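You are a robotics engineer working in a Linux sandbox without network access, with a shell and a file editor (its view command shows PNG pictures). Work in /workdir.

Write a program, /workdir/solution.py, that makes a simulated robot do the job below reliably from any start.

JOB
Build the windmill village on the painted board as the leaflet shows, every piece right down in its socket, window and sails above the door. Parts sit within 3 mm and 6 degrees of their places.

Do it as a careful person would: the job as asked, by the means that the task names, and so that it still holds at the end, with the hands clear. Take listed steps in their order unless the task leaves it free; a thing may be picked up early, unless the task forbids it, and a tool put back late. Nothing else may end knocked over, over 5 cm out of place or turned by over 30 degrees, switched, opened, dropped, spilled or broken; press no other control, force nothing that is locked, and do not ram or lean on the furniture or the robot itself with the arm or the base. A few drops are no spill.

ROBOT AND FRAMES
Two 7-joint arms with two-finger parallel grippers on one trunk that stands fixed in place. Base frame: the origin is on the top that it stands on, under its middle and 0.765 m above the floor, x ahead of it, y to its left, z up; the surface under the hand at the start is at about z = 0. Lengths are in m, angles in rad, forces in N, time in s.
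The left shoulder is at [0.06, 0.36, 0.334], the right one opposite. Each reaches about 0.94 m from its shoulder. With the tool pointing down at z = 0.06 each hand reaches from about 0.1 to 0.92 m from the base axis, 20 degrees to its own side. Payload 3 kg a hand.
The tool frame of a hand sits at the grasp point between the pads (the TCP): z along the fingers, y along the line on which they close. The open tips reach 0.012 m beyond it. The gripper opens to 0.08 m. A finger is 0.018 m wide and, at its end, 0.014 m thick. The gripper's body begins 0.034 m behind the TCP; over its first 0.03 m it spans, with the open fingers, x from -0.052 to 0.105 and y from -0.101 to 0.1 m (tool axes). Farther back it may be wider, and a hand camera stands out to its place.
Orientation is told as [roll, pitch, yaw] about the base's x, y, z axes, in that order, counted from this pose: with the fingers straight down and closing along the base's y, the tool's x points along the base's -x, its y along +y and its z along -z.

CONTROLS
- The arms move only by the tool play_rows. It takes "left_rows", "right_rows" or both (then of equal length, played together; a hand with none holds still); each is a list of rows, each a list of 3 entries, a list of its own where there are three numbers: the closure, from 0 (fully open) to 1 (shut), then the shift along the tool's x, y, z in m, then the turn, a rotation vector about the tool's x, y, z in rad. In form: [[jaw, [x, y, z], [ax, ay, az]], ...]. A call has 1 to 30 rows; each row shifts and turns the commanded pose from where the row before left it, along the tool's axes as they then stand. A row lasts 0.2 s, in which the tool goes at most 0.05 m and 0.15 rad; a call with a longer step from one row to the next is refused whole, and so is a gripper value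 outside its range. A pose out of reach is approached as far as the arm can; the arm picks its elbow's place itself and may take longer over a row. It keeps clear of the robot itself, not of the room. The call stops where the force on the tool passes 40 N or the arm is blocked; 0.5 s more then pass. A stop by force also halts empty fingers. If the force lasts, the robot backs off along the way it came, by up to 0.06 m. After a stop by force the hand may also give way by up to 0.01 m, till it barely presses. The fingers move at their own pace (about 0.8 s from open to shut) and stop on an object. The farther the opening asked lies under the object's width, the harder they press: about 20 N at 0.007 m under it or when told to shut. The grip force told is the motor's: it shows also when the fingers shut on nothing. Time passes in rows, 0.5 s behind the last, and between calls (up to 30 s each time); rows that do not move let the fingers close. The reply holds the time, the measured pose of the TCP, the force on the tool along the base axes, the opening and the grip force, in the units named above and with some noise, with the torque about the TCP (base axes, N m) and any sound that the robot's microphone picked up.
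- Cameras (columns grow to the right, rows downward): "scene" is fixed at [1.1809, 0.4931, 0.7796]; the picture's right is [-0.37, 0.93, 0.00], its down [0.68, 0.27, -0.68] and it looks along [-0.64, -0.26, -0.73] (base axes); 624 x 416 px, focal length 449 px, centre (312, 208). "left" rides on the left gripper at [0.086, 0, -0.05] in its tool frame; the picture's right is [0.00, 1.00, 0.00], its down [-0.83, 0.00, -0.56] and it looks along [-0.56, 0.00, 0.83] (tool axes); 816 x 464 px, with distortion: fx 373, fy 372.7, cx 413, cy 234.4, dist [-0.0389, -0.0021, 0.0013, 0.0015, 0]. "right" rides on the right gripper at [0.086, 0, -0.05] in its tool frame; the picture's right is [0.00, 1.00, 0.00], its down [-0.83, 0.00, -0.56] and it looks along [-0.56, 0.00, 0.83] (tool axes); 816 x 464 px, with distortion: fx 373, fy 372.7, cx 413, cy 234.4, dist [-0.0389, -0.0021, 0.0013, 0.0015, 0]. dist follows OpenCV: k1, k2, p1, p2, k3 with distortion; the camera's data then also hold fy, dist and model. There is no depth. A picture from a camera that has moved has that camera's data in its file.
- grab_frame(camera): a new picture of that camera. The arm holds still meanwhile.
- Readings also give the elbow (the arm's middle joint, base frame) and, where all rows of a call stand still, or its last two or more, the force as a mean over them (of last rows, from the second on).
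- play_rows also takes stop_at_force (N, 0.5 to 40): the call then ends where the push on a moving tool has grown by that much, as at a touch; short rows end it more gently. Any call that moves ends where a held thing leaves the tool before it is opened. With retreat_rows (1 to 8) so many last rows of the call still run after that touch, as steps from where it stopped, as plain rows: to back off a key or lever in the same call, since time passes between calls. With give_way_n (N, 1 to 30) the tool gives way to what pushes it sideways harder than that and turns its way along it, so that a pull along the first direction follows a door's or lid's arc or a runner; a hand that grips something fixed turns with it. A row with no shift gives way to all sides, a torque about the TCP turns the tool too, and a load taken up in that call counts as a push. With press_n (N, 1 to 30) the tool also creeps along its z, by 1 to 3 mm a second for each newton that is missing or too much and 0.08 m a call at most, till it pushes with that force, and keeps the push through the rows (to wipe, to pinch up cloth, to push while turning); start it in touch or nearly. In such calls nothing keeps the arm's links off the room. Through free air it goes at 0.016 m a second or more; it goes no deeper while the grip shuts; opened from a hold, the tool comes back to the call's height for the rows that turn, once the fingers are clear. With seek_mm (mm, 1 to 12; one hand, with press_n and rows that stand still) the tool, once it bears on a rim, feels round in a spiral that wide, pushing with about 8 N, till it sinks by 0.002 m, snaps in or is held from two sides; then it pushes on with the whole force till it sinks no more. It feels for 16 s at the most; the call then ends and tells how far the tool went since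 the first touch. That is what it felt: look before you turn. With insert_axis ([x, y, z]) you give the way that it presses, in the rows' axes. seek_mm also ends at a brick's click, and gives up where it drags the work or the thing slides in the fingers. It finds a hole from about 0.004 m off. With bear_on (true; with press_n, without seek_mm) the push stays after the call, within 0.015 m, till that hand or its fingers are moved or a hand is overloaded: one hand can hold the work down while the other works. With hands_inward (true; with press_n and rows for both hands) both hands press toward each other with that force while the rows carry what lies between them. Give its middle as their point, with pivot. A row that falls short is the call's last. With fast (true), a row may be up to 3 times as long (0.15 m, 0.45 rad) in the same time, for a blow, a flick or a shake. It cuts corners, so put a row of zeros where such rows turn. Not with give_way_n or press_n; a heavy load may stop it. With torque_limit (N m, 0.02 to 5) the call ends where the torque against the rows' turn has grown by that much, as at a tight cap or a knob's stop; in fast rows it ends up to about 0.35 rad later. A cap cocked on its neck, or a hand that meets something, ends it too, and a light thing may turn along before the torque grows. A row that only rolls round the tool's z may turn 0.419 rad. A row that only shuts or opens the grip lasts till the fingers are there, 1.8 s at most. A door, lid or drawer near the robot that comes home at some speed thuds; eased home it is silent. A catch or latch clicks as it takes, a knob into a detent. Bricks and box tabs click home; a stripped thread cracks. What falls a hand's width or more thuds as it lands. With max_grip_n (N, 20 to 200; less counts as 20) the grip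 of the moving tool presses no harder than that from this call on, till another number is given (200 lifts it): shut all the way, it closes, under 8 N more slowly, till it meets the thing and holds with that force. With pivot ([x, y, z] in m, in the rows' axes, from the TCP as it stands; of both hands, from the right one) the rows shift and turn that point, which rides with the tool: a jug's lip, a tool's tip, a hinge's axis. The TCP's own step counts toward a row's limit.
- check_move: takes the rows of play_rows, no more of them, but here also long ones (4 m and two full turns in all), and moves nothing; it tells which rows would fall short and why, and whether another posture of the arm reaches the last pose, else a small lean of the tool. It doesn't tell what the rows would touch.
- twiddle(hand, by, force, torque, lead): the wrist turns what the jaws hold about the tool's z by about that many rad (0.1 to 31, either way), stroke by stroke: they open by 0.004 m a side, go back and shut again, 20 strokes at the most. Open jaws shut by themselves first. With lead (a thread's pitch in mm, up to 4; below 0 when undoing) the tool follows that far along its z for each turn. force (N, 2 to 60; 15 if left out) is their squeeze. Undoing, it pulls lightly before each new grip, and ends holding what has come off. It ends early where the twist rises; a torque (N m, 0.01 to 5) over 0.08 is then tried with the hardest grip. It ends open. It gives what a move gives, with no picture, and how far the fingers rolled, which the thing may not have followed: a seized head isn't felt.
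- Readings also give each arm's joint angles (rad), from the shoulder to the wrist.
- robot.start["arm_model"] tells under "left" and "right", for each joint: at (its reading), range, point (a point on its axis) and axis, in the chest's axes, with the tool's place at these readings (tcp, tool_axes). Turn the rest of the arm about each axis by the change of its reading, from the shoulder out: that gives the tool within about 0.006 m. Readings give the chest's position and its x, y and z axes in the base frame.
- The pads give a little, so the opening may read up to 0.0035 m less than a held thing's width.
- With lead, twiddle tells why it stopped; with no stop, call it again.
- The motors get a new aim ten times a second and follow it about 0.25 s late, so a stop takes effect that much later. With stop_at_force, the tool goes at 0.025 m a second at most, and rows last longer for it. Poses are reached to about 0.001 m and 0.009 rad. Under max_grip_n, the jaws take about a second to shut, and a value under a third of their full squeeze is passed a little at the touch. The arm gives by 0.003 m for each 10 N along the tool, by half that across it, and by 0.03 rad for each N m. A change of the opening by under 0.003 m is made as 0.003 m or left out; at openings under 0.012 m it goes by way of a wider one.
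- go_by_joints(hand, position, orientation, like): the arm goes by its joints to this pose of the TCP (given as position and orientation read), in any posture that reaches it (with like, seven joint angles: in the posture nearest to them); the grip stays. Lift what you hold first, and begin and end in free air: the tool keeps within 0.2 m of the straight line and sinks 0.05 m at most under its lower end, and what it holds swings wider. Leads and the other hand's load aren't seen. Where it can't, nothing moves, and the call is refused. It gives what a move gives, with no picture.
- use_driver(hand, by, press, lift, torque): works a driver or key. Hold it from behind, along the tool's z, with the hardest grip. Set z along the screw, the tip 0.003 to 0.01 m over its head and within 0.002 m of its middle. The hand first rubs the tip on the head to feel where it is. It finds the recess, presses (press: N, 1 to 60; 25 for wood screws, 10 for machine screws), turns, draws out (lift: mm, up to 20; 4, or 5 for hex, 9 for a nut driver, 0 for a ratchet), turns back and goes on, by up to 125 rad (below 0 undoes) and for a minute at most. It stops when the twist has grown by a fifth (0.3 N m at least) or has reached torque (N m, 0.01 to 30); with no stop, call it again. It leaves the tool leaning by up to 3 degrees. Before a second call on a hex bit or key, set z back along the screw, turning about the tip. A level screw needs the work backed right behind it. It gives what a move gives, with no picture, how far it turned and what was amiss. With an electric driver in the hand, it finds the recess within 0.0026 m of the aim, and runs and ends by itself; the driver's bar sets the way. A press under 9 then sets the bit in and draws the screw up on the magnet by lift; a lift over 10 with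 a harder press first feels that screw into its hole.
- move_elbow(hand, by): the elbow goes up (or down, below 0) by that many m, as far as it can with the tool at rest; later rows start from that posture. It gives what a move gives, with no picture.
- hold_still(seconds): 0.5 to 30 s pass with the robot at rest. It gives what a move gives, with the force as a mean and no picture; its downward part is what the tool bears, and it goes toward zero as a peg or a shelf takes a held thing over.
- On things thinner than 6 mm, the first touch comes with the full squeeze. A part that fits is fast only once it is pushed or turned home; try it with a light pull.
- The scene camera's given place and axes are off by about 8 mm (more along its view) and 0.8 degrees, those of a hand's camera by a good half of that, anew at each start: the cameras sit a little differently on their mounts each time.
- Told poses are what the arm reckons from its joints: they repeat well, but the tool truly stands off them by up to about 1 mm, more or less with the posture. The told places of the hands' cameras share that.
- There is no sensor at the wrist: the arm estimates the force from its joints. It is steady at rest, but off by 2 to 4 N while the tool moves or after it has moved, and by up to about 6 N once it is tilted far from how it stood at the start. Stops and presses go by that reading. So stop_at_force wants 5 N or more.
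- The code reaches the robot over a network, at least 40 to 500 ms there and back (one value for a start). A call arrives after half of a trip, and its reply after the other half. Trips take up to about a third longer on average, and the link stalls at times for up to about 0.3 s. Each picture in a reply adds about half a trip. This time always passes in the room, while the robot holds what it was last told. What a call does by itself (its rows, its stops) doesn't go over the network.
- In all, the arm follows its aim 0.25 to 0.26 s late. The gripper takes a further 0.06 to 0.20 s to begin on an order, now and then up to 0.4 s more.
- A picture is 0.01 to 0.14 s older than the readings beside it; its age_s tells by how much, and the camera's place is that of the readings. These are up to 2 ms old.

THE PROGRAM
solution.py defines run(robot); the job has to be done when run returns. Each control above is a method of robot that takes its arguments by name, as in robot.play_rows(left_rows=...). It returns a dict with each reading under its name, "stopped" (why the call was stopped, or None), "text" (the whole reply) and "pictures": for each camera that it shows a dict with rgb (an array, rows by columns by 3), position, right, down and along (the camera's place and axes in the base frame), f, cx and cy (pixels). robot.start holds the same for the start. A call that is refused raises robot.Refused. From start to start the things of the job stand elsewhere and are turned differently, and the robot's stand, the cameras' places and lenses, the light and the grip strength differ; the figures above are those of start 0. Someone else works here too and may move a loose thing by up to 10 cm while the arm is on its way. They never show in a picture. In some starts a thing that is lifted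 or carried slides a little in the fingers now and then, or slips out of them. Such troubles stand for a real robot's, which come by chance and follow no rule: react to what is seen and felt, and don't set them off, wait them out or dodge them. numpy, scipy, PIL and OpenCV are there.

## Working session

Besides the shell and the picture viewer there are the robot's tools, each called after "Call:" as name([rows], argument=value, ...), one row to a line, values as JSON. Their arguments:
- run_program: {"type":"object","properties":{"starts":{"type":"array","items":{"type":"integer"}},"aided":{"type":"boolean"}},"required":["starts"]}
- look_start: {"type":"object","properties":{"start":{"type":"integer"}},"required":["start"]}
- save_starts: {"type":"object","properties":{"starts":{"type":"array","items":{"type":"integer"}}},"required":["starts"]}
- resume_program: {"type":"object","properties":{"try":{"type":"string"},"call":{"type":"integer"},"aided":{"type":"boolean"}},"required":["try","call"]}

Start 0 reads:
time_s: 0.0
left_position: [0.5294, 0.4136, 0.301]
left_orientation: [0.0, 0.002, 0.0]
left_contact_force: [0.0, 0.0, 0.0]
left_torque: [0.0, 0.0, 0.0]
left_width: 0.0799
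left_grasp_force: 0.2
left_joint angles: [-0.143, -0.187, 0.028, 2.365, 0.005, 0.963, -0.117]
left_elbow: [0.0831, 0.3609, 0.6601]
right_position: [0.5463, -0.0195, 0.2763]
right_orientation: [0.0, 0.0, 0.002]
right_contact_force: [0.0, 0.0, 0.0]
right_torque: [0.0, 0.0, 0.0]
right_width: 0.0799
right_grasp_force: 0.0
right_joint angles: [0.534, 0.19, 0.08, 1.972, -0.019, 0.979, 0.621]
right_elbow: [0.1782, -0.283, 0.629]
chest position: [-0.0, -0.0001, 0.3342]
chest axes: [[1.0, 0.0, 0.0], [0.0, 1.0, 0.0], [0.0, 0.0, 1.0]]
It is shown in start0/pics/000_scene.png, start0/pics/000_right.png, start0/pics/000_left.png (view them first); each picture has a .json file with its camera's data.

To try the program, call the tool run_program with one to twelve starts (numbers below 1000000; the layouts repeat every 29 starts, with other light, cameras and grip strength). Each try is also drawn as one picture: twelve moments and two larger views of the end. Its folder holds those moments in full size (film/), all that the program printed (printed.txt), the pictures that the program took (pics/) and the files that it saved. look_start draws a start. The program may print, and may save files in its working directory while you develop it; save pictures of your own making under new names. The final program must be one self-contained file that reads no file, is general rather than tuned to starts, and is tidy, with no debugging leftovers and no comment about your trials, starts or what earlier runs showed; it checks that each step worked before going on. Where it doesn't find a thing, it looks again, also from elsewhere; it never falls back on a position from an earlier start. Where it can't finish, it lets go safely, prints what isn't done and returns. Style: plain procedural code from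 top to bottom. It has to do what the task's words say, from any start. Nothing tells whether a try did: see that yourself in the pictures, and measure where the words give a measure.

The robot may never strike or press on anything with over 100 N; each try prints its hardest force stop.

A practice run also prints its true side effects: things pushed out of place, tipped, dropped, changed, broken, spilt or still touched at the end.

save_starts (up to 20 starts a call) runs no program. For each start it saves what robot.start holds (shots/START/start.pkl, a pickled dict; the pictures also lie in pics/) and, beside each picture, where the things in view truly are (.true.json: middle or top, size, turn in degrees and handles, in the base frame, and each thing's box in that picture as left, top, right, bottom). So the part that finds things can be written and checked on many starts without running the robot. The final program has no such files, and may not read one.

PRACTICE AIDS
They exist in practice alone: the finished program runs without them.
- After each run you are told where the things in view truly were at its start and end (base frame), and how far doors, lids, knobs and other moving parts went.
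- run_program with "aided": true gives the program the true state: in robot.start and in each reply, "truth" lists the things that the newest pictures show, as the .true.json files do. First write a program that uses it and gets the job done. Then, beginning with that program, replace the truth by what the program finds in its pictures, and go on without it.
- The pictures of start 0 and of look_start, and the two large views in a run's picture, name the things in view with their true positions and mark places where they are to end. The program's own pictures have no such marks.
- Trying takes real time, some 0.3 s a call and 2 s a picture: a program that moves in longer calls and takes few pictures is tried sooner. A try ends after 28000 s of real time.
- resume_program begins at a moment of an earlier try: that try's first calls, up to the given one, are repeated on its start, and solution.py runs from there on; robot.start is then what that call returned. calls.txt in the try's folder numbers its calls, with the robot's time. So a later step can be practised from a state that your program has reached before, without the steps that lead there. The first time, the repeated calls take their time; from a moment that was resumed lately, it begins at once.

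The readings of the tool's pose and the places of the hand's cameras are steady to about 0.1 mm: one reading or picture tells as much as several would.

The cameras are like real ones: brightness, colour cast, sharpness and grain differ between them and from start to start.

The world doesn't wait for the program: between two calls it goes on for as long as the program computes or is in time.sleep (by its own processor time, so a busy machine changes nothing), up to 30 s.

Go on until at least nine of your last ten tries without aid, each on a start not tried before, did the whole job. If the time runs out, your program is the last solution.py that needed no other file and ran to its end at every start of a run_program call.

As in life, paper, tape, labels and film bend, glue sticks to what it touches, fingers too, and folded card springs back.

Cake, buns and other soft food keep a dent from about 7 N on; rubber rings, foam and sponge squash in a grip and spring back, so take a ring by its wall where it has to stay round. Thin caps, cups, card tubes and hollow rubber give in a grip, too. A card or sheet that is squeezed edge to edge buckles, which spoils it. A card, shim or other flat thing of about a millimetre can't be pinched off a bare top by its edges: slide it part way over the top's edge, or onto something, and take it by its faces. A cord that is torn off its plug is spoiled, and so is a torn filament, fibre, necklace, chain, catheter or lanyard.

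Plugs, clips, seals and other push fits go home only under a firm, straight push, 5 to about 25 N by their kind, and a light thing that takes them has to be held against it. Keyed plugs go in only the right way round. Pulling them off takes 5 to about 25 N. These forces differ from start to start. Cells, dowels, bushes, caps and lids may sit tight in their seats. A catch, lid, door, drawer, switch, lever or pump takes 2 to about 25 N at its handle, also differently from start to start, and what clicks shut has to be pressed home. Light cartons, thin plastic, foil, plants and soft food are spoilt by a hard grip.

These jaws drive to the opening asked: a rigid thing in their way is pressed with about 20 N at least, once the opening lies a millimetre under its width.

```bash
cd /workdir; ls -laR . | head -50; cat start0/pics/*.json; nproc; free -g
```

```text
.:
total 16
drwxr-xr-x  4 agent agent 4096 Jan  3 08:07 .
drwxr-xr-x 22 root  root  4096 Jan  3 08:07 ..
drwxr-xr-x  2 agent agent 4096 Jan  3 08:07 pics
drwxr-xr-x  3 agent agent 4096 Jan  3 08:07 start0

./pics:
total 8
drwxr-xr-x 2 agent agent 4096 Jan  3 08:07 .
drwxr-xr-x 4 agent agent 4096 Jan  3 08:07 ..

./start0:
total 12
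drwxr-xr-x 3 agent agent 4096 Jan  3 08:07 .
drwxr-xr-x 4 agent agent 4096 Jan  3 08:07 ..
drwxr-xr-x 2 agent agent 4096 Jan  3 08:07 pics

./start0/pics:
total 1684
drwxr-xr-x 2 agent agent   4096 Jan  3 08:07 .
drwxr-xr-x 3 agent agent   4096 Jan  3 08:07 ..
-rw-r--r-- 1 agent agent    274 Jan  1  1970 000_left.json
-rw-r--r-- 1 agent agent 618170 Jan  1  1970 000_left.png
-rw-r--r-- 1 agent agent    271 Jan  1  1970 000_right.json
-rw-r--r-- 1 agent agent 565939 Jan  1  1970 000_right.png
-rw-r--r-- 1 agent agent    195 Jan  1  1970 000_scene.json
-rw-r--r-- 1 agent agent 515314 Jan  1  1970 000_scene.png
{"position": [0.442, 0.4138, 0.3517], "right": [-0.0003, 1.0, 0.0016], "down": [0.8272, -0.0006, 0.5619], "along": [0.5619, 0.0015, -0.8272], "f": 373.0, "cx": 413.0, "cy": 234.4, "fy": 372.7, "dist": [-0.0389, -0.0021, 0.0013, 0.0015, 0], "model": "radial", "age_s": 0.119}{"position": [0.46, -0.02, 0.3252], "right": [-0.0015, 1.0, 0.0008], "down": [0.8262, 0.0008, 0.5634], "along": [0.5633, 0.0016, -0.8262], "f": 373.0, "cx": 413.0, "cy": 234.4, "fy": 372.7, "dist": [-0.0389, -0.0021, 0.0013, 0.0015, 0], "model": "radial", "age_s": 0.111}{"position": [1.1809, 0.4931, 0.7796], "right": [-0.3746, 0.9272, 0.0], "down": [0.6756, 0.273, -0.6848], "along": [-0.635, -0.2565, -0.7287], "f": 448.9, "cx": 312.0, "cy": 208.0, "age_s": 0.12}2
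               total        used        free      shared  buff/cache   available
Mem:               3           0           3           0           0           3
Swap:              0           0           0
```

View /workdir/start0/pics/000_scene.png

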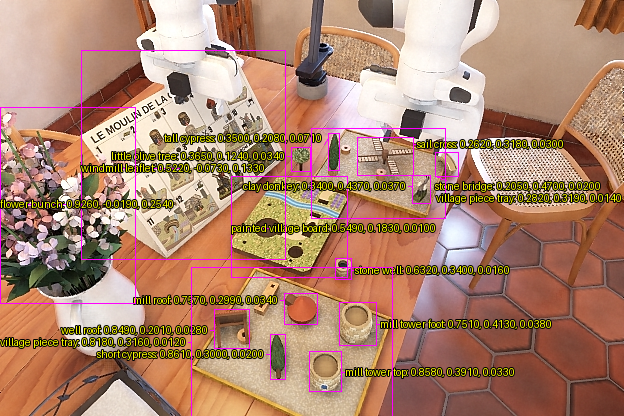

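View /workdir/start0/pics/000_right.png

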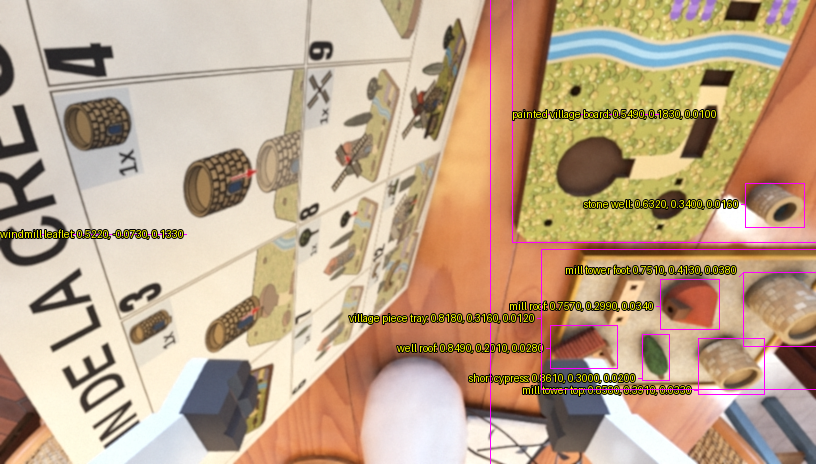

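View /workdir/start0/pics/000_left.png

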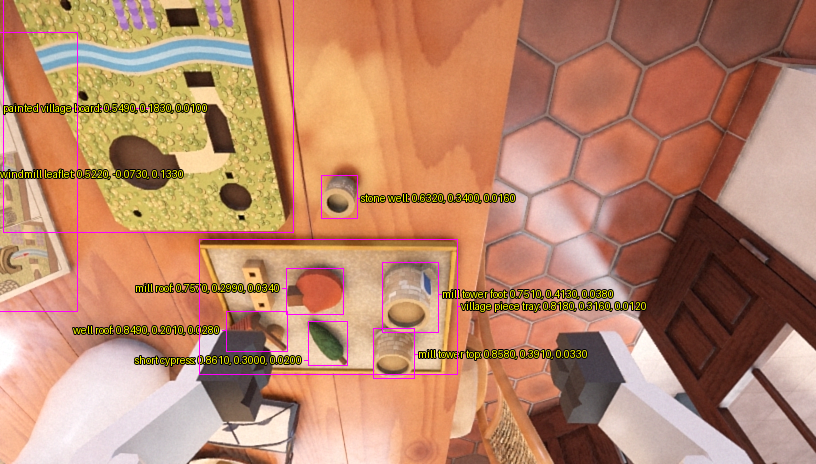

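Call:
save_starts(starts=[0,1,2,3,4,5,6,7,8,9,10,11,12,13,14,15,16,17,18,19])

```text
shots/0: start.pkl, pics/000_scene.true.json, pics/000_right.true.json, pics/000_left.true.json
shots/1: start.pkl, pics/000_scene.true.json, pics/000_right.true.json, pics/000_left.true.json
shots/2: start.pkl, pics/000_scene.true.json, pics/000_right.true.json, pics/000_left.true.json
shots/3: start.pkl, pics/000_scene.true.json, pics/000_right.true.json, pics/000_left.true.json
shots/4: start.pkl, pics/000_scene.true.json, pics/000_right.true.json, pics/000_left.true.json
shots/5: start.pkl, pics/000_scene.true.json, pics/000_right.true.json, pics/000_left.true.json
shots/6: start.pkl, pics/000_scene.true.json, pics/000_right.true.json, pics/000_left.true.json
shots/7: start.pkl, pics/000_scene.true.json, pics/000_right.true.json, pics/000_left.true.json
shots/8: start.pkl, pics/000_scene.true.json, pics/000_right.true.json, pics/000_left.true.json
shots/9: start.pkl, pics/000_scene.true.json, pics/000_right.true.json, pics/000_left.true.json
start 10: the simulator could not run this start; take another
shots/11: start.pkl, pics/000_scene.true.json, pics/000_right.true.json, pics/000_left.true.json
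shots/12: start.pkl, pics/000_scene.true.json, pics/000_right.true.json, pics/000_left.true.json
shots/13: start.pkl, pics/000_scene.true.json, pics/000_right.true.json, pics/000_left.true.json
shots/14: start.pkl, pics/000_scene.true.json, pics/000_right.true.json, pics/000_left.true.json
shots/15: start.pkl, pics/000_scene.true.json, pics/000_right.true.json, pics/000_left.true.json
shots/16: start.pkl, pics/000_scene.true.json, pics/000_right.true.json, pics/000_left.true.json
shots/17: start.pkl, pics/000_scene.true.json, pics/000_right.true.json, pics/000_left.true.json
shots/18: start.pkl, pics/000_scene.true.json, pics/000_right.true.json, pics/000_left.true.json
shots/19: start.pkl, pics/000_scene.true.json, pics/000_right.true.json, pics/000_left.true.json
```

Call:
look_start(start=1)

```text
time_s: 0.0
left_position: [0.5013, 0.4473, 0.2865]
left_orientation: [0.0, 0.0, 0.002]
left_contact_force: [0.0, 0.0, 0.0]
left_torque: [0.0, 0.0, 0.0]
left_width: 0.0801
left_grasp_force: 0.1
left_joint angles: [-0.223, -0.236, 0.028, 2.457, 0.009, 0.92, -0.201]
left_elbow: [0.0671, 0.3589, 0.661]
right_position: [0.5974, -0.0395, 0.3116]
right_orientation: [0.0, 0.0, 0.0]
right_contact_force: [0.0, 0.0, 0.0]
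right_torque: [0.0, 0.0, 0.0]
right_width: 0.0801
right_grasp_force: 0.1
right_joint angles: [0.452, 0.251, 0.094, 1.792, -0.026, 1.1, 0.555]
right_elbow: [0.199, -0.284, 0.6199]
chest position: [0.0001, -0.0, 0.334]
chest axes: [[1.0, 0.0004, 0.0], [-0.0004, 1.0, 0.0], [0.0, 0.0, 1.0]]
pictures: runs/002_start1/pics/000_scene.png, runs/002_start1/pics/000_right.png, runs/002_start1/pics/000_left.png
```

Call:
save_starts(starts=[20,21,22,23,24,25,26,27,28,39,29,30,31])

```text
shots/20: start.pkl, pics/000_scene.true.json, pics/000_right.true.json, pics/000_left.true.json
shots/21: start.pkl, pics/000_scene.true.json, pics/000_right.true.json, pics/000_left.true.json
shots/22: start.pkl, pics/000_scene.true.json, pics/000_right.true.json, pics/000_left.true.json
shots/23: start.pkl, pics/000_scene.true.json, pics/000_right.true.json, pics/000_left.true.json
shots/24: start.pkl, pics/000_scene.true.json, pics/000_right.true.json, pics/000_left.true.json
shots/25: start.pkl, pics/000_scene.true.json, pics/000_right.true.json, pics/000_left.true.json
shots/26: start.pkl, pics/000_scene.true.json, pics/000_right.true.json, pics/000_left.true.json
shots/27: start.pkl, pics/000_scene.true.json, pics/000_right.true.json, pics/000_left.true.json
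shots/28: start.pkl, pics/000_scene.true.json, pics/000_right.true.json, pics/000_left.true.json
shots/39: start.pkl, pics/000_scene.true.json, pics/000_right.true.json, pics/000_left.true.json
shots/29: start.pkl, pics/000_scene.true.json, pics/000_right.true.json, pics/000_left.true.json
shots/30: start.pkl, pics/000_scene.true.json, pics/000_right.true.json, pics/000_left.true.json
shots/31: start.pkl, pics/000_scene.true.json, pics/000_right.true.json, pics/000_left.true.json
```

```bash
cd /workdir; ls -R shots/0; cat shots/0/pics/000_scene.true.json; echo; cat shots/0/pics/000_left.true.json; python3 -c "
import pickle
d=pickle.load(open('shots/0/start.pkl','rb'))
for k,v in d.items():
    if k!='pictures': print(k,v)
print({k:{a:(b if a!='rgb' else b.shape) for a,b in v.items()} for k,v in d['pictures'].items()})
"; python3 -c "import cv2,scipy,numpy,sys;print(cv2.__version__,scipy.__version__,numpy.__version__,sys.version)"; pip list 2>/dev/null; which gcc g++ cc
```

```text
shots/0:
pics
start.pkl

shots/0/pics:
000_left.json
000_left.png
000_left.true.json
000_right.json
000_right.png
000_right.true.json
000_scene.json
000_scene.png
000_scene.true.json
{"time_s": 0.0, "things": [{"name": "painted village board", "centre": [0.549, 0.183, 0.01], "size": [0.25, 0.19, 0.019], "yaw": 180.0, "tilt": 0, "foot_top_z": [0.0, 0.019], "box": [231, 176, 347, 277]}, {"name": "mill tower foot", "centre": [0.751, 0.413, 0.038], "size": [0.058, 0.068, 0.06], "yaw": -145.0, "tilt": 0, "foot_top_z": [0.008, 0.068], "box": [339, 302, 376, 345]}, {"name": "mill tower top", "centre": [0.858, 0.391, 0.033], "size": [0.055, 0.055, 0.05], "yaw": 109.0, "tilt": 0, "foot_top_z": [0.008, 0.058], "box": [309, 351, 341, 391]}, {"name": "well roof", "centre": [0.849, 0.201, 0.028], "size":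 [0.058, 0.03, 0.071], "yaw": -55.0, "tilt": 94, "foot_top_z": [0.007, 0.049], "box": [214, 309, 249, 348]}, {"name": "mill roof", "centre": [0.757, 0.299, 0.034], "size": [0.057, 0.064, 0.052], "yaw": -5.0, "tilt": 0, "foot_top_z": [0.008, 0.06], "box": [284, 293, 317, 324]}, {"name": "sail cross", "centre": [0.262, 0.318, 0.03], "size": [0.134, 0.134, 0.044], "yaw": -16.0, "tilt": 0, "foot_top_z": [0.008, 0.052], "box": [357, 137, 413, 175]}, {"name": "tall cypress", "centre": [0.35, 0.208, 0.071], "size": [0.027, 0.026, 0.125], "yaw": 179.0, "tilt": 0, "foot_top_z": [0.008, 0.133], "box": [328, 133, 339, 170]}, {"name": "stone well", "centre": [0.632, 0.34, 0.016], "size": [0.034, 0.034, 0.032], "yaw": 175.0, "tilt": 0, "foot_top_z": [0.0, 0.032], "box": [335, 258, 351, 279]}, {"name": "stone bridge", "centre": [0.205, 0.47, 0.02], "size": [0.06, 0.024, 0.031], "yaw": 46.0, "tilt": 10, "foot_top_z": [0.0, 0.04], "box": [435, 152, 458, 176]}, {"name": "little olive tree", "centre": [0.365, 0.124, 0.034], "size": [0.05, 0.05, 0.067], "yaw": 153.0, "tilt": 0, "foot_top_z": [0.0, 0.068], "box": [291, 147, 310, 171]}, {"name": "clay donkey", "centre": [0.34, 0.437, 0.037], "size": [0.052, 0.023, 0.058], "yaw": 164.0, "tilt": 0, "foot_top_z": [0.008, 0.066], "box": [412, 175, 430, 203]}, {"name": "short cypress", "centre": [0.861, 0.3, 0.02], "size": [0.027, 0.026, 0.085], "yaw": -61.0, "tilt": 95, "foot_top_z": [0.004, 0.037], "box": [270, 334, 285, 379]}, {"name": "windmill leaflet", "centre": [0.522, -0.073, 0.133], "size": [0.42, 0.193, 0.265], "yaw": 168.0, "tilt": 0, "foot_top_z": [0.0, 0.265], "box": [81, 50, 285, 259]}, {"name": "flower bunch", "centre": [0.926, -0.019, 0.254], "size": [0.321, 0.229, 0.497], "yaw": 90.0, "tilt": 0, "foot_top_z": [0.006, 0.503], "box":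 [0, 107, 135, 303]}, {"name": "village piece tray", "centre": [0.282, 0.319, 0.014], "size": [0.24, 0.3, 0.028], "yaw": 179.0, "tilt": 0, "foot_top_z": [0.0, 0.028], "box": [311, 128, 445, 218]}, {"name": "village piece tray", "centre": [0.818, 0.316, 0.012], "size": [0.24, 0.3, 0.024], "yaw": 180.0, "tilt": 0, "foot_top_z": [0.0, 0.024], "box": [191, 267, 392, 416]}]}
{"time_s": 0.0, "things": [{"name": "painted village board", "centre": [0.549, 0.183, 0.01], "size": [0.25, 0.19, 0.019], "yaw": 180.0, "tilt": 0, "foot_top_z": [0.0, 0.019], "box": [3, -17, 293, 232]}, {"name": "mill tower foot", "centre": [0.751, 0.413, 0.038], "size": [0.058, 0.068, 0.06], "yaw": -145.0, "tilt": 0, "foot_top_z": [0.008, 0.068], "box": [382, 262, 438, 332]}, {"name": "mill tower top", "centre": [0.858, 0.391, 0.033], "size": [0.055, 0.055, 0.05], "yaw": 109.0, "tilt": 0, "foot_top_z": [0.008, 0.058], "box": [373, 328, 414, 378]}, {"name": "well roof", "centre": [0.849, 0.201, 0.028], "size": [0.058, 0.03, 0.071], "yaw": -55.0, "tilt": 94, "foot_top_z": [0.007, 0.049], "box": [226, 311, 287, 351]}, {"name": "mill roof", "centre": [0.757, 0.299, 0.034], "size": [0.057, 0.064, 0.052], "yaw": -5.0, "tilt": 0, "foot_top_z": [0.008, 0.06], "box": [286, 268, 343, 314]}, {"name": "sail cross", "centre": [0.262, 0.318, 0.03], "size": [0.134, 0.134, 0.044], "yaw": -16.0, "tilt": 0, "foot_top_z": [0.008, 0.052]}, {"name": "tall cypress", "centre": [0.35, 0.208, 0.071], "size": [0.027, 0.026, 0.125], "yaw": 179.0, "tilt": 0, "foot_top_z": [0.008, 0.133]}, {"name": "stone well", "centre": [0.632, 0.34, 0.016], "size": [0.034, 0.034, 0.032], "yaw": 175.0, "tilt": 0, "foot_top_z": [0.0, 0.032], "box": [321, 175, 357, 218]}, {"name": "stone bridge", "centre": [0.205, 0.47, 0.02], "size": [0.06, 0.024,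 0.031], "yaw": 46.0, "tilt": 10, "foot_top_z": [0.0, 0.04]}, {"name": "little olive tree", "centre": [0.365, 0.124, 0.034], "size": [0.05, 0.05, 0.067], "yaw": 153.0, "tilt": 0, "foot_top_z": [0.0, 0.068]}, {"name": "clay donkey", "centre": [0.34, 0.437, 0.037], "size": [0.052, 0.023, 0.058], "yaw": 164.0, "tilt": 0, "foot_top_z": [0.008, 0.066]}, {"name": "short cypress", "centre": [0.861, 0.3, 0.02], "size": [0.027, 0.026, 0.085], "yaw": -61.0, "tilt": 95, "foot_top_z": [0.004, 0.037], "box": [308, 321, 347, 365]}, {"name": "windmill leaflet", "centre": [0.522, -0.073, 0.133], "size": [0.42, 0.193, 0.265], "yaw": 168.0, "tilt": 0, "foot_top_z": [0.0, 0.265], "box": [-15, 32, 77, 311]}, {"name": "flower bunch", "centre": [0.926, -0.019, 0.254], "size": [0.321, 0.229, 0.497], "yaw": 90.0, "tilt": 0, "foot_top_z": [0.006, 0.503]}, {"name": "village piece tray", "centre": [0.282, 0.319, 0.014], "size": [0.24, 0.3, 0.028], "yaw": 179.0, "tilt": 0, "foot_top_z": [0.0, 0.028]}, {"name": "village piece tray", "centre": [0.818, 0.316, 0.012], "size": [0.24, 0.3, 0.024], "yaw": 180.0, "tilt": 0, "foot_top_z": [0.0, 0.024], "box": [199, 239, 457, 374]}]}stopped None
text time_s: 0.0
left_position: [0.5294, 0.4136, 0.301]
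left_orientation: [0.0, 0.002, 0.0]
left_contact_force: [0.0, 0.0, 0.0]
left_torque: [0.0, 0.0, 0.0]
left_width: 0.0799
left_grasp_force: 0.2
left_joint angles: [-0.143, -0.187, 0.028, 2.365, 0.005, 0.963, -0.117]
left_elbow: [0.0831, 0.3609, 0.6601]
right_position: [0.5463, -0.0195, 0.2763]
right_orientation: [0.0, 0.0, 0.002]
right_contact_force: [0.0, 0.0, 0.0]
right_torque: [0.0, 0.0, 0.0]
right_width: 0.0799
right_grasp_force: 0.0
right_joint angles: [0.534, 0.19, 0.08, 1.972, -0.019, 0.979, 0.621]
right_elbow: [0.1782, -0.283, 0.629]
chest position: [-0.0, -0.0001, 0.3342]
chest axes: [[1.0, 0.0, 0.0], [0.0, 1.0, 0.0], [0.0, 0.0, 1.0]]
time_s 0.0
left_position [0.5294, 0.4136, 0.301]
left_orientation [0.0, 0.002, 0.0]
left_contact_force [0.0, 0.0, 0.0]
left_torque [0.0, 0.0, 0.0]
left_width 0.0799
left_grasp_force 0.2
left_joint angles [-0.143, -0.187, 0.028, 2.365, 0.005, 0.963, -0.117]
left_elbow [0.0831, 0.3609, 0.6601]
right_position [0.5463, -0.0195, 0.2763]
right_orientation [0.0, 0.0, 0.002]
right_contact_force [0.0, 0.0, 0.0]
right_torque [0.0, 0.0, 0.0]
right_width 0.0799
right_grasp_force 0.0
right_joint angles [0.534, 0.19, 0.08, 1.972, -0.019, 0.979, 0.621]
right_elbow [0.1782, -0.283, 0.629]
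chest position [-0.0, -0.0001, 0.3342]
chest axes [[1.0, 0.0, 0.0], [0.0, 1.0, 0.0], [0.0, 0.0, 1.0]]
arm_model {'left': {'at': [-0.14294, -0.1864, 0.0288, 2.36562, 0.00576, 0.9636, -0.11746], 'range': [[-2.86234, 2.86234], [-1.72788, 1.72788], [-2.86234, 2.86234], [0.10472, 3.03687], [-2.86234, 2.86234], [-0.57596, 3.12414], [-3.64774, 2.07694]], 'point': [[0.06, 0.36, 0.0], [0.06, 0.36, 0.0], [0.002, 0.3517, 0.3106], [0.0826, 0.3609, 0.3258], [0.4423, 0.4031, 0.174], [0.4423, 0.4031, 0.174], [0.5296, 0.4135, 0.0669]], 'axis': [[0.0, 0.0, -1.0], [-0.1425, 0.9898, 0.0], [0.1834, 0.0264, -0.9827], [-0.1145, 0.9934, 0.0053], [-0.8147, -0.097, 0.5717], [-0.1178, 0.993, 0.0005], [0.0013, -0.0004, 1.0]], 'slides': [False, False, False, False, False, False, False], 'tcp': [0.5294, 0.4136, -0.0331], 'tool_axes': [[-1.0, -0.0006, 0.0013], [-0.0006, 1.0, 0.0004], [-0.0013, 0.0004, -1.0]]}, 'right': {'at': [0.5339, 0.19094, 0.08081, 1.9717, -0.01902, 0.97983, 0.62221], 'range': [[-2.86234, 2.86234], [-1.72788, 1.72788], [-2.86234, 2.86234], [0.10472, 3.03687], [-2.86234, 2.86234], [-0.57596, 3.12414], [-3.64774, 2.07694]], 'point': [[0.06, -0.36, 0.0], [0.06, -0.36, 0.0], [0.1116, -0.3295, 0.3103], [0.1777, -0.2827, 0.2947], [0.4748, -0.0709, 0.1492], [0.4748, -0.0709, 0.1492], [0.5462, -0.0195, 0.0422]], 'axis': [[0.0, 0.0, 1.0], [-0.509, 0.8608, 0.0], [0.1633, 0.0966, 0.9818], [-0.5755, 0.8177, 0.0153], [0.6741, 0.4848, -0.5572], [-0.5842, 0.8116, -0.0005], [0.0002, -0.0005, -1.0]], 'slides': [False, False, False, False, False, False, False], 'tcp': [0.5463, -0.0196, -0.0578], 'tool_axes': [[-1.0, -0.0017, -0.0002], [-0.0017, 1.0, -0.0005], [0.0002, -0.0005, -1.0]]}}
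{'scene': {'position': array([1.1809, 0.4931, 0.7796]), 'right': array([-0.3746,  0.9272,  0.    ]), 'down': array([ 0.6756,  0.273 , -0.6848]), 'along': array([-0.635 , -0.2565, -0.7287]), 'f': 448.9, 'cx': 312.0, 'cy': 208.0, 'age_s': 0.12, 'rgb': (416, 624, 3)}, 'right': {'position': array([ 0.46  , -0.02  ,  0.3252]), 'right': array([-1.5e-03,  1.0e+00,  8.0e-04]), 'down': array([8.262e-01, 8.000e-04, 5.634e-01]), 'along': array([ 0.5633,  0.0016, -0.8262]), 'f': 373.0, 'cx': 413.0, 'cy': 234.4, 'fy': 372.7, 'dist': array([-0.0389, -0.0021,  0.0013,  0.0015,  0.    ]), 'model': 'radial', 'age_s': 0.111, 'rgb': (464, 816, 3)}, 'left': {'position': array([0.442 , 0.4138, 0.3517]), 'right': array([-3.0e-04,  1.0e+00,  1.6e-03]), 'down': array([ 8.272e-01, -6.000e-04,  5.619e-01]), 'along': array([ 0.5619,  0.0015, -0.8272]), 'f': 373.0, 'cx': 413.0, 'cy': 234.4, 'fy': 372.7, 'dist': array([-0.0389, -0.0021,  0.0013,  0.0015,  0.    ]), 'model': 'radial', 'age_s': 0.119, 'rgb': (464, 816, 3)}}
4.12.0 1.16.1 2.3.5 3.13.15 (main, Aug  5 2026, 12:25:43) [GCC 15.3.0]which: no gcc in (/usr/local/sbin:/usr/local/bin:/usr/sbin:/usr/bin:/sbin:/bin)
which: no g++ in (/usr/local/sbin:/usr/local/bin:/usr/sbin:/usr/bin:/sbin:/bin)
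which: no cc in (/usr/local/sbin:/usr/local/bin:/usr/sbin:/usr/bin:/sbin:/bin)
```

View /workdir/runs/002_start1/pics/000_scene.png

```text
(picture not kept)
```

```bash
cd /workdir; cat > tab.py <<'E'
import json,glob,os
S=sorted(int(s) for s in os.listdir('shots'))
T={}
for s in S:
    for f in glob.glob(f'shots/{s}/pics/*.true.json'):
        for t in json.load(open(f))['things']:
            n=t['name']
            if 'tray' in n: n+=' near' if t['centre'][0]<.5 else ' far'
            T.setdefault(n,{})[s]=t
for n in T:
    print('==',n, {tuple(t['size']) for t in T[n].values()}, {k for t in T[n].values() for k in t})
    last=None
    for s,t in T[n].items():
        r=(t['centre'],t['yaw'],t['tilt'],t['foot_top_z'])
        if r!=last: print(s,*[int(round(v*1000)) for v in t['centre']],'y',int(t['yaw']),'t',t['tilt'],end=' | ')
        last=r
    print()
E
python3 tab.py
```

```text
== painted village board {(0.25, 0.19, 0.019)} {'name', 'yaw', 'foot_top_z', 'box', 'tilt', 'size', 'centre'}
0 549 183 10 y 180 t 0 | 1 549 183 10 y -180 t 0 | 3 549 183 10 y 180 t 0 | 6 554 202 10 y -179 t 0 | 7 592 -151 10 y 92 t 0 | 8 556 203 10 y 180 t 0 | 9 549 183 10 y -180 t 0 | 11 549 183 10 y 180 t 0 | 12 550 200 10 y -177 t 0 | 13 549 183 10 y -180 t 0 | 14 549 183 10 y 180 t 0 | 17 554 181 10 y -180 t 0 | 18 549 183 10 y 180 t 0 | 20 583 -149 10 y 90 t 0 | 21 549 183 10 y -180 t 0 | 25 549 199 10 y 178 t 0 | 26 549 183 10 y 180 t 0 | 27 549 183 10 y -180 t 0 | 30 549 183 10 y 180 t 0 | 31 549 183 10 y -180 t 0 | 39 549 183 10 y 180 t 0 | 
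== mill tower foot {(0.058, 0.068, 0.06)} {'name', 'yaw', 'foot_top_z', 'box', 'tilt', 'size', 'centre'}
0 751 413 38 y -145 t 0 | 1 756 405 38 y -146 t 0 | 2 769 417 38 y -24 t 0 | 3 631 403 30 y -59 t 0 | 4 637 407 30 y -141 t 0 | 5 756 404 38 y -146 t 0 | 6 765 411 38 y -146 t 0 | 7 706 -347 38 y 2 t 0 | 8 660 437 30 y 118 t 0 | 9 612 458 30 y -113 t 0 | 11 618 380 30 y 22 t 0 | 12 801 434 38 y 72 t 0 | 13 755 406 38 y -142 t 0 | 14 756 404 38 y -146 t 0 | 15 610 417 30 y -44 t 0 | 16 627 388 30 y 148 t 0 | 17 752 396 38 y 153 t 0 | 18 753 395 38 y 25 t 0 | 19 751 388 38 y 37 t 0 | 20 813 -460 38 y 127 t 0 | 21 629 424 30 y -52 t 0 | 22 634 370 30 y -85 t 0 | 23 762 417 38 y -172 t 0 | 24 630 409 30 y -79 t 0 | 25 758 410 38 y -147 t 0 | 26 668 451 30 y -11 t 0 | 27 756 405 38 y -146 t 0 | 28 615 407 30 y -6 t 0 | 29 751 413 38 y -145 t 0 | 30 756 404 38 y -146 t 0 | 31 769 417 38 y -24 t 0 | 39 623 379 30 y -144 t 0 | 
== mill tower top {(0.055, 0.055, 0.05)} {'name', 'yaw', 'foot_top_z', 'box', 'tilt', 'size', 'centre'}
0 858 391 33 y 109 t 0 | 1 864 401 33 y 129 t 0 | 2 633 372 25 y 49 t 0 | 3 875 410 33 y 126 t 0 | 4 873 355 33 y -61 t 0 | 5 874 430 33 y -137 t 0 | 6 873 408 33 y 129 t 0 | 7 811 -417 33 y 106 t 0 | 8 864 401 33 y 129 t 0 | 9 855 404 33 y 130 t 0 | 11 862 346 33 y 3 t 0 | 12 638 423 25 y 99 t 0 | 13 860 369 33 y 35 t 0 | 14 873 383 33 y -37 t 0 | 15 631 323 25 y 90 t 0 | 16 730 428 33 y -102 t 0 | 17 854 430 33 y 158 t 0 | 18 648 416 25 y 0 t 0 | 19 871 401 33 y 129 t 0 | 20 819 -230 25 y -60 t 0 | 21 865 401 33 y 130 t 0 | 22 769 310 33 y 124 t 0 | 23 844 347 33 y -73 t 0 | 24 865 283 33 y 26 t 0 | 25 629 380 25 y 158 t 0 | 26 864 401 33 y 129 t 0 | 28 860 415 33 y 130 t 0 | 29 858 391 33 y 109 t 0 | 30 864 401 33 y 129 t 0 | 31 633 372 25 y 49 t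 0 | 39 864 401 33 y 129 t 0 | 
== well roof {(0.058, 0.03, 0.071)} {'name', 'yaw', 'foot_top_z', 'box', 'tilt', 'size', 'centre'}
0 849 201 28 y -55 t 94 | 1 871 200 27 y 145 t 100 | 2 864 433 23 y -4 t 90 | 3 879 269 39 y -69 t 152 | 4 834 187 27 y 13 t 87 | 5 641 359 36 y -112 t 0 | 6 616 373 36 y -167 t 0 | 7 668 -416 39 y 90 t 152 | 8 654 342 36 y -157 t 0 | 9 796 208 26 y 30 t 96 | 11 731 265 23 y 92 t 90 | 12 850 285 23 y -128 t 90 | 13 771 221 46 y -177 t 0 | 14 796 209 27 y 118 t 98 | 15 784 249 29 y 101 t 103 | 16 732 348 23 y 66 t 90 | 17 656 405 36 y 91 t 0 | 18 787 282 23 y 97 t 90 | 19 810 227 26 y 163 t 97 | 20 625 -379 46 y 90 t 0 | 21 768 435 22 y 111 t 77 | 22 789 427 21 y 156 t 77 | 23 664 447 36 y 150 t 0 | 24 797 189 28 y 9 t 89 | 25 761 223 46 y 178 t 0 | 26 653 353 36 y 146 t 0 | 27 663 438 36 y 44 t 0 | 28 773 406 23 y 173 t 90 | 29 849 202 28 y -55 t 94 | 30 871 200 27 y 145 t 100 | 31 864 433 23 y -4 t 90 | 39 783 263 39 y 155 t 152 | 
== mill roof {(0.057, 0.064, 0.052)} {'name', 'yaw', 'foot_top_z', 'box', 'tilt', 'size', 'centre'}
0 757 299 34 y -5 t 0 | 1 754 305 34 y -121 t 0 | 2 767 293 34 y 133 t 0 | 3 772 375 34 y -145 t 0 | 4 748 290 34 y -90 t 0 | 5 732 276 34 y 157 t 0 | 6 843 298 34 y -179 t 0 | 7 862 -218 26 y -156 t 0 | 8 765 367 34 y -155 t 0 | 9 747 305 34 y -120 t 0 | 11 774 377 34 y -156 t 0 | 12 767 319 34 y -123 t 0 | 13 759 307 34 y -117 t 0 | 14 754 305 34 y -121 t 0 | 15 797 429 34 y -124 t 0 | 16 871 400 34 y -21 t 0 | 17 755 269 34 y -120 t 0 | 18 858 396 34 y 128 t 0 | 19 619 443 26 y 8 t 0 | 20 712 -370 34 y 150 t 0 | 21 765 339 34 y 153 t 0 | 22 519 414 26 y -108 t 0 | 23 754 305 34 y -121 t 0 | 24 822 380 34 y -95 t 0 | 25 793 282 34 y -94 t 0 | 26 776 302 34 y -146 t 0 | 27 750 277 34 y 91 t 0 | 28 737 300 34 y -173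 t 0 | 29 757 299 34 y -5 t 0 | 30 754 305 34 y -121 t 0 | 31 767 293 34 y 133 t 0 | 39 752 406 34 y 132 t 0 | 
== sail cross {(0.134, 0.134, 0.044)} {'name', 'yaw', 'foot_top_z', 'box', 'tilt', 'size', 'centre'}
0 262 318 30 y -16 t 0 | 1 343 304 30 y -89 t 0 | 2 304 335 30 y 177 t 0 | 3 317 326 30 y 179 t 0 | 4 301 331 30 y 177 t 0 | 5 317 326 30 y 179 t 0 | 6 283 324 30 y -177 t 0 | 7 718 257 22 y 90 t 0 | 8 307 327 30 y 179 t 0 | 9 317 326 30 y 179 t 0 | 11 230 297 30 y -27 t 0 | 12 317 326 30 y 179 t 0 | 14 256 318 30 y 97 t 0 | 15 317 326 30 y 179 t 0 | 16 316 332 30 y 180 t 0 | 17 350 332 30 y -178 t 0 | 18 317 326 30 y 179 t 0 | 20 690 167 30 y -96 t 0 | 21 317 326 30 y 179 t 0 | 22 280 420 30 y -28 t 0 | 23 301 330 30 y -180 t 0 | 24 305 337 30 y 175 t 0 | 25 317 326 30 y 179 t 0 | 26 246 296 30 y 98 t 0 | 27 317 326 30 y 179 t 0 | 29 262 318 30 y -16 t 0 | 30 343 304 30 y -89 t 0 | 31 304 335 30 y 177 t 0 | 39 358 389 30 y -77 t 0 | 
== tall cypress {(0.027, 0.026, 0.125)} {'name', 'yaw', 'foot_top_z', 'box', 'tilt', 'size', 'centre'}
0 350 208 71 y 179 t 0 | 2 332 215 71 y 177 t 0 | 3 350 208 71 y 179 t 0 | 4 330 212 71 y 177 t 0 | 5 350 208 71 y 179 t 0 | 6 333 212 71 y 176 t 0 | 7 610 50 71 y 90 t 0 | 8 341 209 71 y 179 t 0 | 9 350 208 71 y 179 t 0 | 16 350 214 71 y 180 t 0 | 17 366 213 70 y -175 t 7 | 18 350 208 71 y 179 t 0 | 20 608 50 71 y 89 t 0 | 21 350 208 71 y 179 t 0 | 23 336 212 71 y -180 t 0 | 24 330 216 71 y 175 t 0 | 25 350 208 71 y 179 t 0 | 31 332 215 71 y 177 t 0 | 39 350 208 71 y 179 t 0 | 
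== stone well {(0.034, 0.034, 0.032)} {'name', 'yaw', 'foot_top_z', 'box', 'tilt', 'size', 'centre'}
0 632 340 16 y 175 t 0 | 1 846 281 24 y -60 t 0 | 2 873 363 24 y -9 t 0 | 3 749 298 24 y 56 t 0 | 4 838 273 24 y 140 t 0 | 5 839 298 24 y 84 t 0 | 6 652 433 16 y -32 t 0 | 7 707 -431 24 y -137 t 0 | 8 849 323 24 y -61 t 0 | 9 847 324 24 y 179 t 0 | 11 789 270 24 y 68 t 0 | 12 871 358 24 y 14 t 0 | 13 621 334 16 y -172 t 0 | 14 620 365 16 y -13 t 0 | 15 872 279 24 y 34 t 0 | 16 767 270 24 y -136 t 0 | 17 841 324 24 y 137 t 0 | 18 857 306 24 y 179 t 0 | 19 844 329 24 y -16 t 0 | 20 715 -473 24 y 90 t 0 | 21 626 323 16 y -71 t 0 | 22 859 274 24 y 168 t 0 | 23 871 270 24 y -2 t 0 | 24 615 327 16 y 34 t 0 | 25 842 374 24 y 138 t 0 | 26 857 306 24 y 179 t 0 | 27 857 307 24 y 179 t 0 | 28 844 320 24 y -150 t 0 | 29 632 340 16 y 175 t 0 | 30 846 281 24 y -60 t 0 | 31 873 363 24 y -9 t 0 | 39 816 272 24 y -148 t 0 | 
== stone bridge {(0.06, 0.024, 0.031)} {'name', 'yaw', 'foot_top_z', 'box', 'tilt', 'size', 'centre'}
0 205 470 20 y 46 t 10 | 1 244 473 20 y -125 t 10 | 2 214 424 24 y -90 t 0 | 3 213 363 24 y 101 t 0 | 4 191 308 24 y 55 t 0 | 5 154 431 20 y 172 t 10 | 6 181 392 24 y 79 t 0 | 7 866 166 20 y 151 t 10 | 8 194 268 24 y -97 t 0 | 9 239 430 24 y -166 t 0 | 11 246 463 20 y -121 t 10 | 12 143 457 16 y 103 t 0 | 13 239 430 24 y -166 t 0 | 15 187 431 24 y 83 t 0 | 16 199 375 24 y -51 t 0 | 17 219 346 23 y -164 t 90 | 18 163 290 20 y -164 t 10 | 19 174 409 20 y 18 t 10 | 20 830 161 24 y 104 t 0 | 21 203 399 24 y -1 t 0 | 22 177 300 20 y -180 t 10 | 23 218 458 20 y 91 t 10 | 24 196 382 24 y -83 t 0 | 25 193 297 24 y -116 t 0 | 26 211 433 24 y 99 t 0 | 27 199 417 24 y -65 t 0 | 28 204 281 24 y 25 t 0 | 29 205 470 20 y 47 t 10 | 30 244 473 20 y -125 t 10 | 31 214 424 24 y -90 t 0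 | 39 191 410 24 y -75 t 0 | 
== little olive tree {(0.05, 0.05, 0.067)} {'name', 'yaw', 'foot_top_z', 'box', 'tilt', 'size', 'centre'}
0 365 124 34 y 153 t 0 | 1 198 182 42 y 178 t 0 | 2 244 161 34 y -6 t 0 | 3 220 127 34 y -176 t 0 | 4 272 203 42 y -167 t 0 | 5 281 164 34 y -54 t 0 | 6 301 117 34 y 122 t 0 | 7 533 118 34 y 52 t 0 | 8 229 113 34 y -154 t 0 | 9 245 154 34 y 8 t 0 | 11 201 117 34 y 110 t 0 | 12 361 134 34 y -16 t 0 | 13 265 118 34 y -139 t 0 | 14 271 163 34 y -15 t 0 | 15 379 151 34 y -161 t 0 | 16 190 205 42 y 161 t 0 | 17 245 208 41 y 106 t 154 | 18 243 133 34 y 115 t 0 | 19 265 160 34 y -90 t 0 | 20 527 97 34 y 109 t 0 | 21 311 109 34 y -171 t 0 | 22 276 150 34 y 149 t 0 | 23 312 121 34 y 21 t 0 | 24 272 128 34 y -122 t 0 | 25 221 159 34 y 56 t 0 | 26 243 126 34 y -59 t 0 | 27 262 116 34 y 53 t 0 | 28 209 196 42 y -31 t 0 | 29 365 124 34 y 153 t 0 | 30 198 182 42 y 178 t 0 | 31 244 161 34 y -6 t 0 | 39 284 201 42 y -177 t 0 | 
== clay donkey {(0.052, 0.023, 0.058)} {'name', 'yaw', 'foot_top_z', 'box', 'tilt', 'size', 'centre'}
0 340 437 37 y 164 t 0 | 1 186 365 37 y -92 t 0 | 2 332 445 37 y 162 t 0 | 3 340 437 37 y 164 t 0 | 4 327 441 37 y 162 t 0 | 5 214 311 37 y -80 t 0 | 6 361 441 37 y 123 t 0 | 7 657 143 37 y 140 t 0 | 8 183 341 37 y -69 t 0 | 9 340 437 37 y 164 t 0 | 12 353 419 37 y 1 t 0 | 13 340 437 37 y 164 t 0 | 14 371 306 37 y -111 t 0 | 15 198 296 37 y 1 t 0 | 16 338 443 37 y 165 t 0 | 17 418 403 19 y 46 t 88 | 18 205 432 37 y -90 t 0 | 19 209 326 37 y 83 t 0 | 20 796 53 37 y 173 t 0 | 21 289 439 37 y -3 t 0 | 22 168 415 21 y -85 t 67 | 23 190 318 37 y -28 t 0 | 24 335 446 37 y 160 t 0 | 25 331 439 37 y -20 t 0 | 26 340 437 37 y 164 t 0 | 30 186 365 37 y -92 t 0 | 31 332 445 37 y 162 t 0 | 39 204 292 37 y -159 t 0 | 
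== short cypress {(0.027, 0.026, 0.085)} {'name', 'yaw', 'foot_top_z', 'box', 'tilt', 'size', 'centre'}
0 861 300 20 y -61 t 95 | 1 670 364 13 y 60 t 87 | 2 868 221 51 y 180 t 0 | 3 811 294 20 y -43 t 95 | 4 752 415 20 y 63 t 95 | 5 838 186 20 y 41 t 94 | 6 860 223 51 y 179 t 0 | 7 773 -265 12 y 67 t 95 | 8 870 259 20 y 37 t 95 | 9 671 379 12 y -152 t 95 | 11 864 243 20 y -99 t 95 | 12 872 214 51 y 82 t 0 | 13 844 204 20 y 44 t 95 | 14 850 216 51 y 179 t 0 | 15 689 390 19 y 88 t 68 | 16 855 267 20 y -86 t 95 | 17 844 264 20 y 40 t 95 | 18 647 312 12 y 28 t 95 | 19 639 330 12 y 39 t 95 | 20 661 -446 20 y -167 t 95 | 21 867 309 20 y -122 t 95 | 22 831 367 20 y 88 t 95 | 23 850 217 51 y 179 t 0 | 24 750 277 20 y -32 t 95 | 25 849 431 20 y -51 t 95 | 26 870 257 20 y -112 t 95 | 27 843 183 20 y -72 t 95 | 28 812 216 20 y 139 t 95 | 29 861 301 20 y -61 t 95 | 30 670 364 13 y 60 t 87 | 31 868 221 51 y 180 t 0 | 39 863 331 20 y -150 t 95 | 
== windmill leaflet {(0.42, 0.193, 0.265)} {'name', 'yaw', 'foot_top_z', 'box', 'tilt', 'size', 'centre'}
0 522 -73 133 y 168 t 0 | 1 527 -73 133 y 172 t 0 | 2 552 -51 133 y 179 t 0 | 3 553 -73 133 y -180 t 0 | 4 547 -82 133 y -172 t 0 | 5 549 -63 133 y -176 t 0 | 6 540 -73 133 y 180 t 0 | 7 351 -137 133 y 87 t 0 | 8 525 -56 133 y -179 t 0 | 9 519 -74 133 y 174 t 0 | 11 554 -57 133 y 172 t 0 | 12 519 -61 133 y -178 t 0 | 13 520 -36 133 y 178 t 0 | 14 530 -70 133 y 174 t 0 | 15 545 -62 133 y 176 t 0 | 16 555 -59 133 y 179 t 0 | 17 515 -65 133 y 177 t 0 | 18 543 -52 133 y 177 t 0 | 19 527 -36 133 y 179 t 0 | 20 338 -142 133 y 84 t 0 | 21 551 -55 133 y -178 t 0 | 22 526 -39 133 y 177 t 0 | 23 556 -33 133 y -178 t 0 | 24 522 -38 133 y -179 t 0 | 25 536 -84 133 y 166 t 0 | 26 548 -78 133 y 178 t 0 | 27 537 -58 133 y 176 t 0 | 28 525 -57 133 y 176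 t 0 | 29 522 -73 133 y 168 t 0 | 30 527 -73 133 y 172 t 0 | 31 552 -51 133 y 179 t 0 | 39 526 -39 133 y 176 t 0 | 
== flower bunch {(0.321, 0.229, 0.497)} {'name', 'yaw', 'foot_top_z', 'box', 'tilt', 'size', 'centre'}
0 926 -19 254 y 90 t 0 | 7 381 -526 254 y 0 t 0 | 8 926 -19 254 y 90 t 0 | 20 381 -526 254 y 0 t 0 | 21 926 -19 254 y 90 t 0 | 
== village piece tray near {(0.24, 0.3, 0.028)} {'name', 'yaw', 'foot_top_z', 'box', 'tilt', 'size', 'centre'}
0 282 319 14 y 179 t 0 | 2 269 329 14 y 177 t 0 | 3 282 319 14 y 179 t 0 | 4 266 325 14 y 177 t 0 | 5 282 319 14 y 179 t 0 | 6 272 327 14 y 176 t 0 | 8 272 319 14 y 179 t 0 | 9 282 319 14 y 179 t 0 | 16 281 325 14 y 180 t 0 | 17 314 328 14 y 174 t 0 | 18 282 319 14 y 179 t 0 | 23 266 322 14 y -180 t 0 | 24 270 332 14 y 175 t 0 | 25 282 319 14 y 179 t 0 | 31 269 329 14 y 177 t 0 | 39 282 319 14 y 179 t 0 | 
== village piece tray far {(0.24, 0.3, 0.028), (0.24, 0.3, 0.024)} {'name', 'yaw', 'foot_top_z', 'box', 'tilt', 'size', 'centre'}
0 818 316 12 y 180 t 0 | 7 720 120 14 y 90 t 0 | 12 835 319 12 y 177 t 0 | 20 719 118 14 y 89 t 0 | 26 822 307 12 y 179 t 0 | 
== flower jug {(0.179, 0.133, 0.201)} {'handles', 'name', 'yaw', 'foot_top_z', 'box', 'tilt', 'size', 'centre'}
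1 946 -1 101 y 40 t 0 | 7 399 -546 101 y -50 t 0 | 8 946 -1 101 y 40 t 0 | 20 399 -546 101 y -50 t 0 | 23 946 -1 101 y 40 t 0 | 
```

```bash
cd /workdir; mkdir -p v; python3 -c "
import cv2,numpy as np,pickle
ims=[]
for s in [0,1,2,3,4,5,6,7,8,9,11,12]:
    d=pickle.load(open(f'shots/{s}/start.pkl','rb'))
    im=d['pictures']['scene']['rgb'][100:416,170:490,::-1]
    ims.append(cv2.resize(im,None,fx=1.5,fy=1.5,interpolation=cv2.INTER_CUBIC))
cv2.imwrite('v/a.png',np.vstack([np.hstack(ims[i:i+4]) for i in (0,4,8)]))
"
```

```text
(no output)
```

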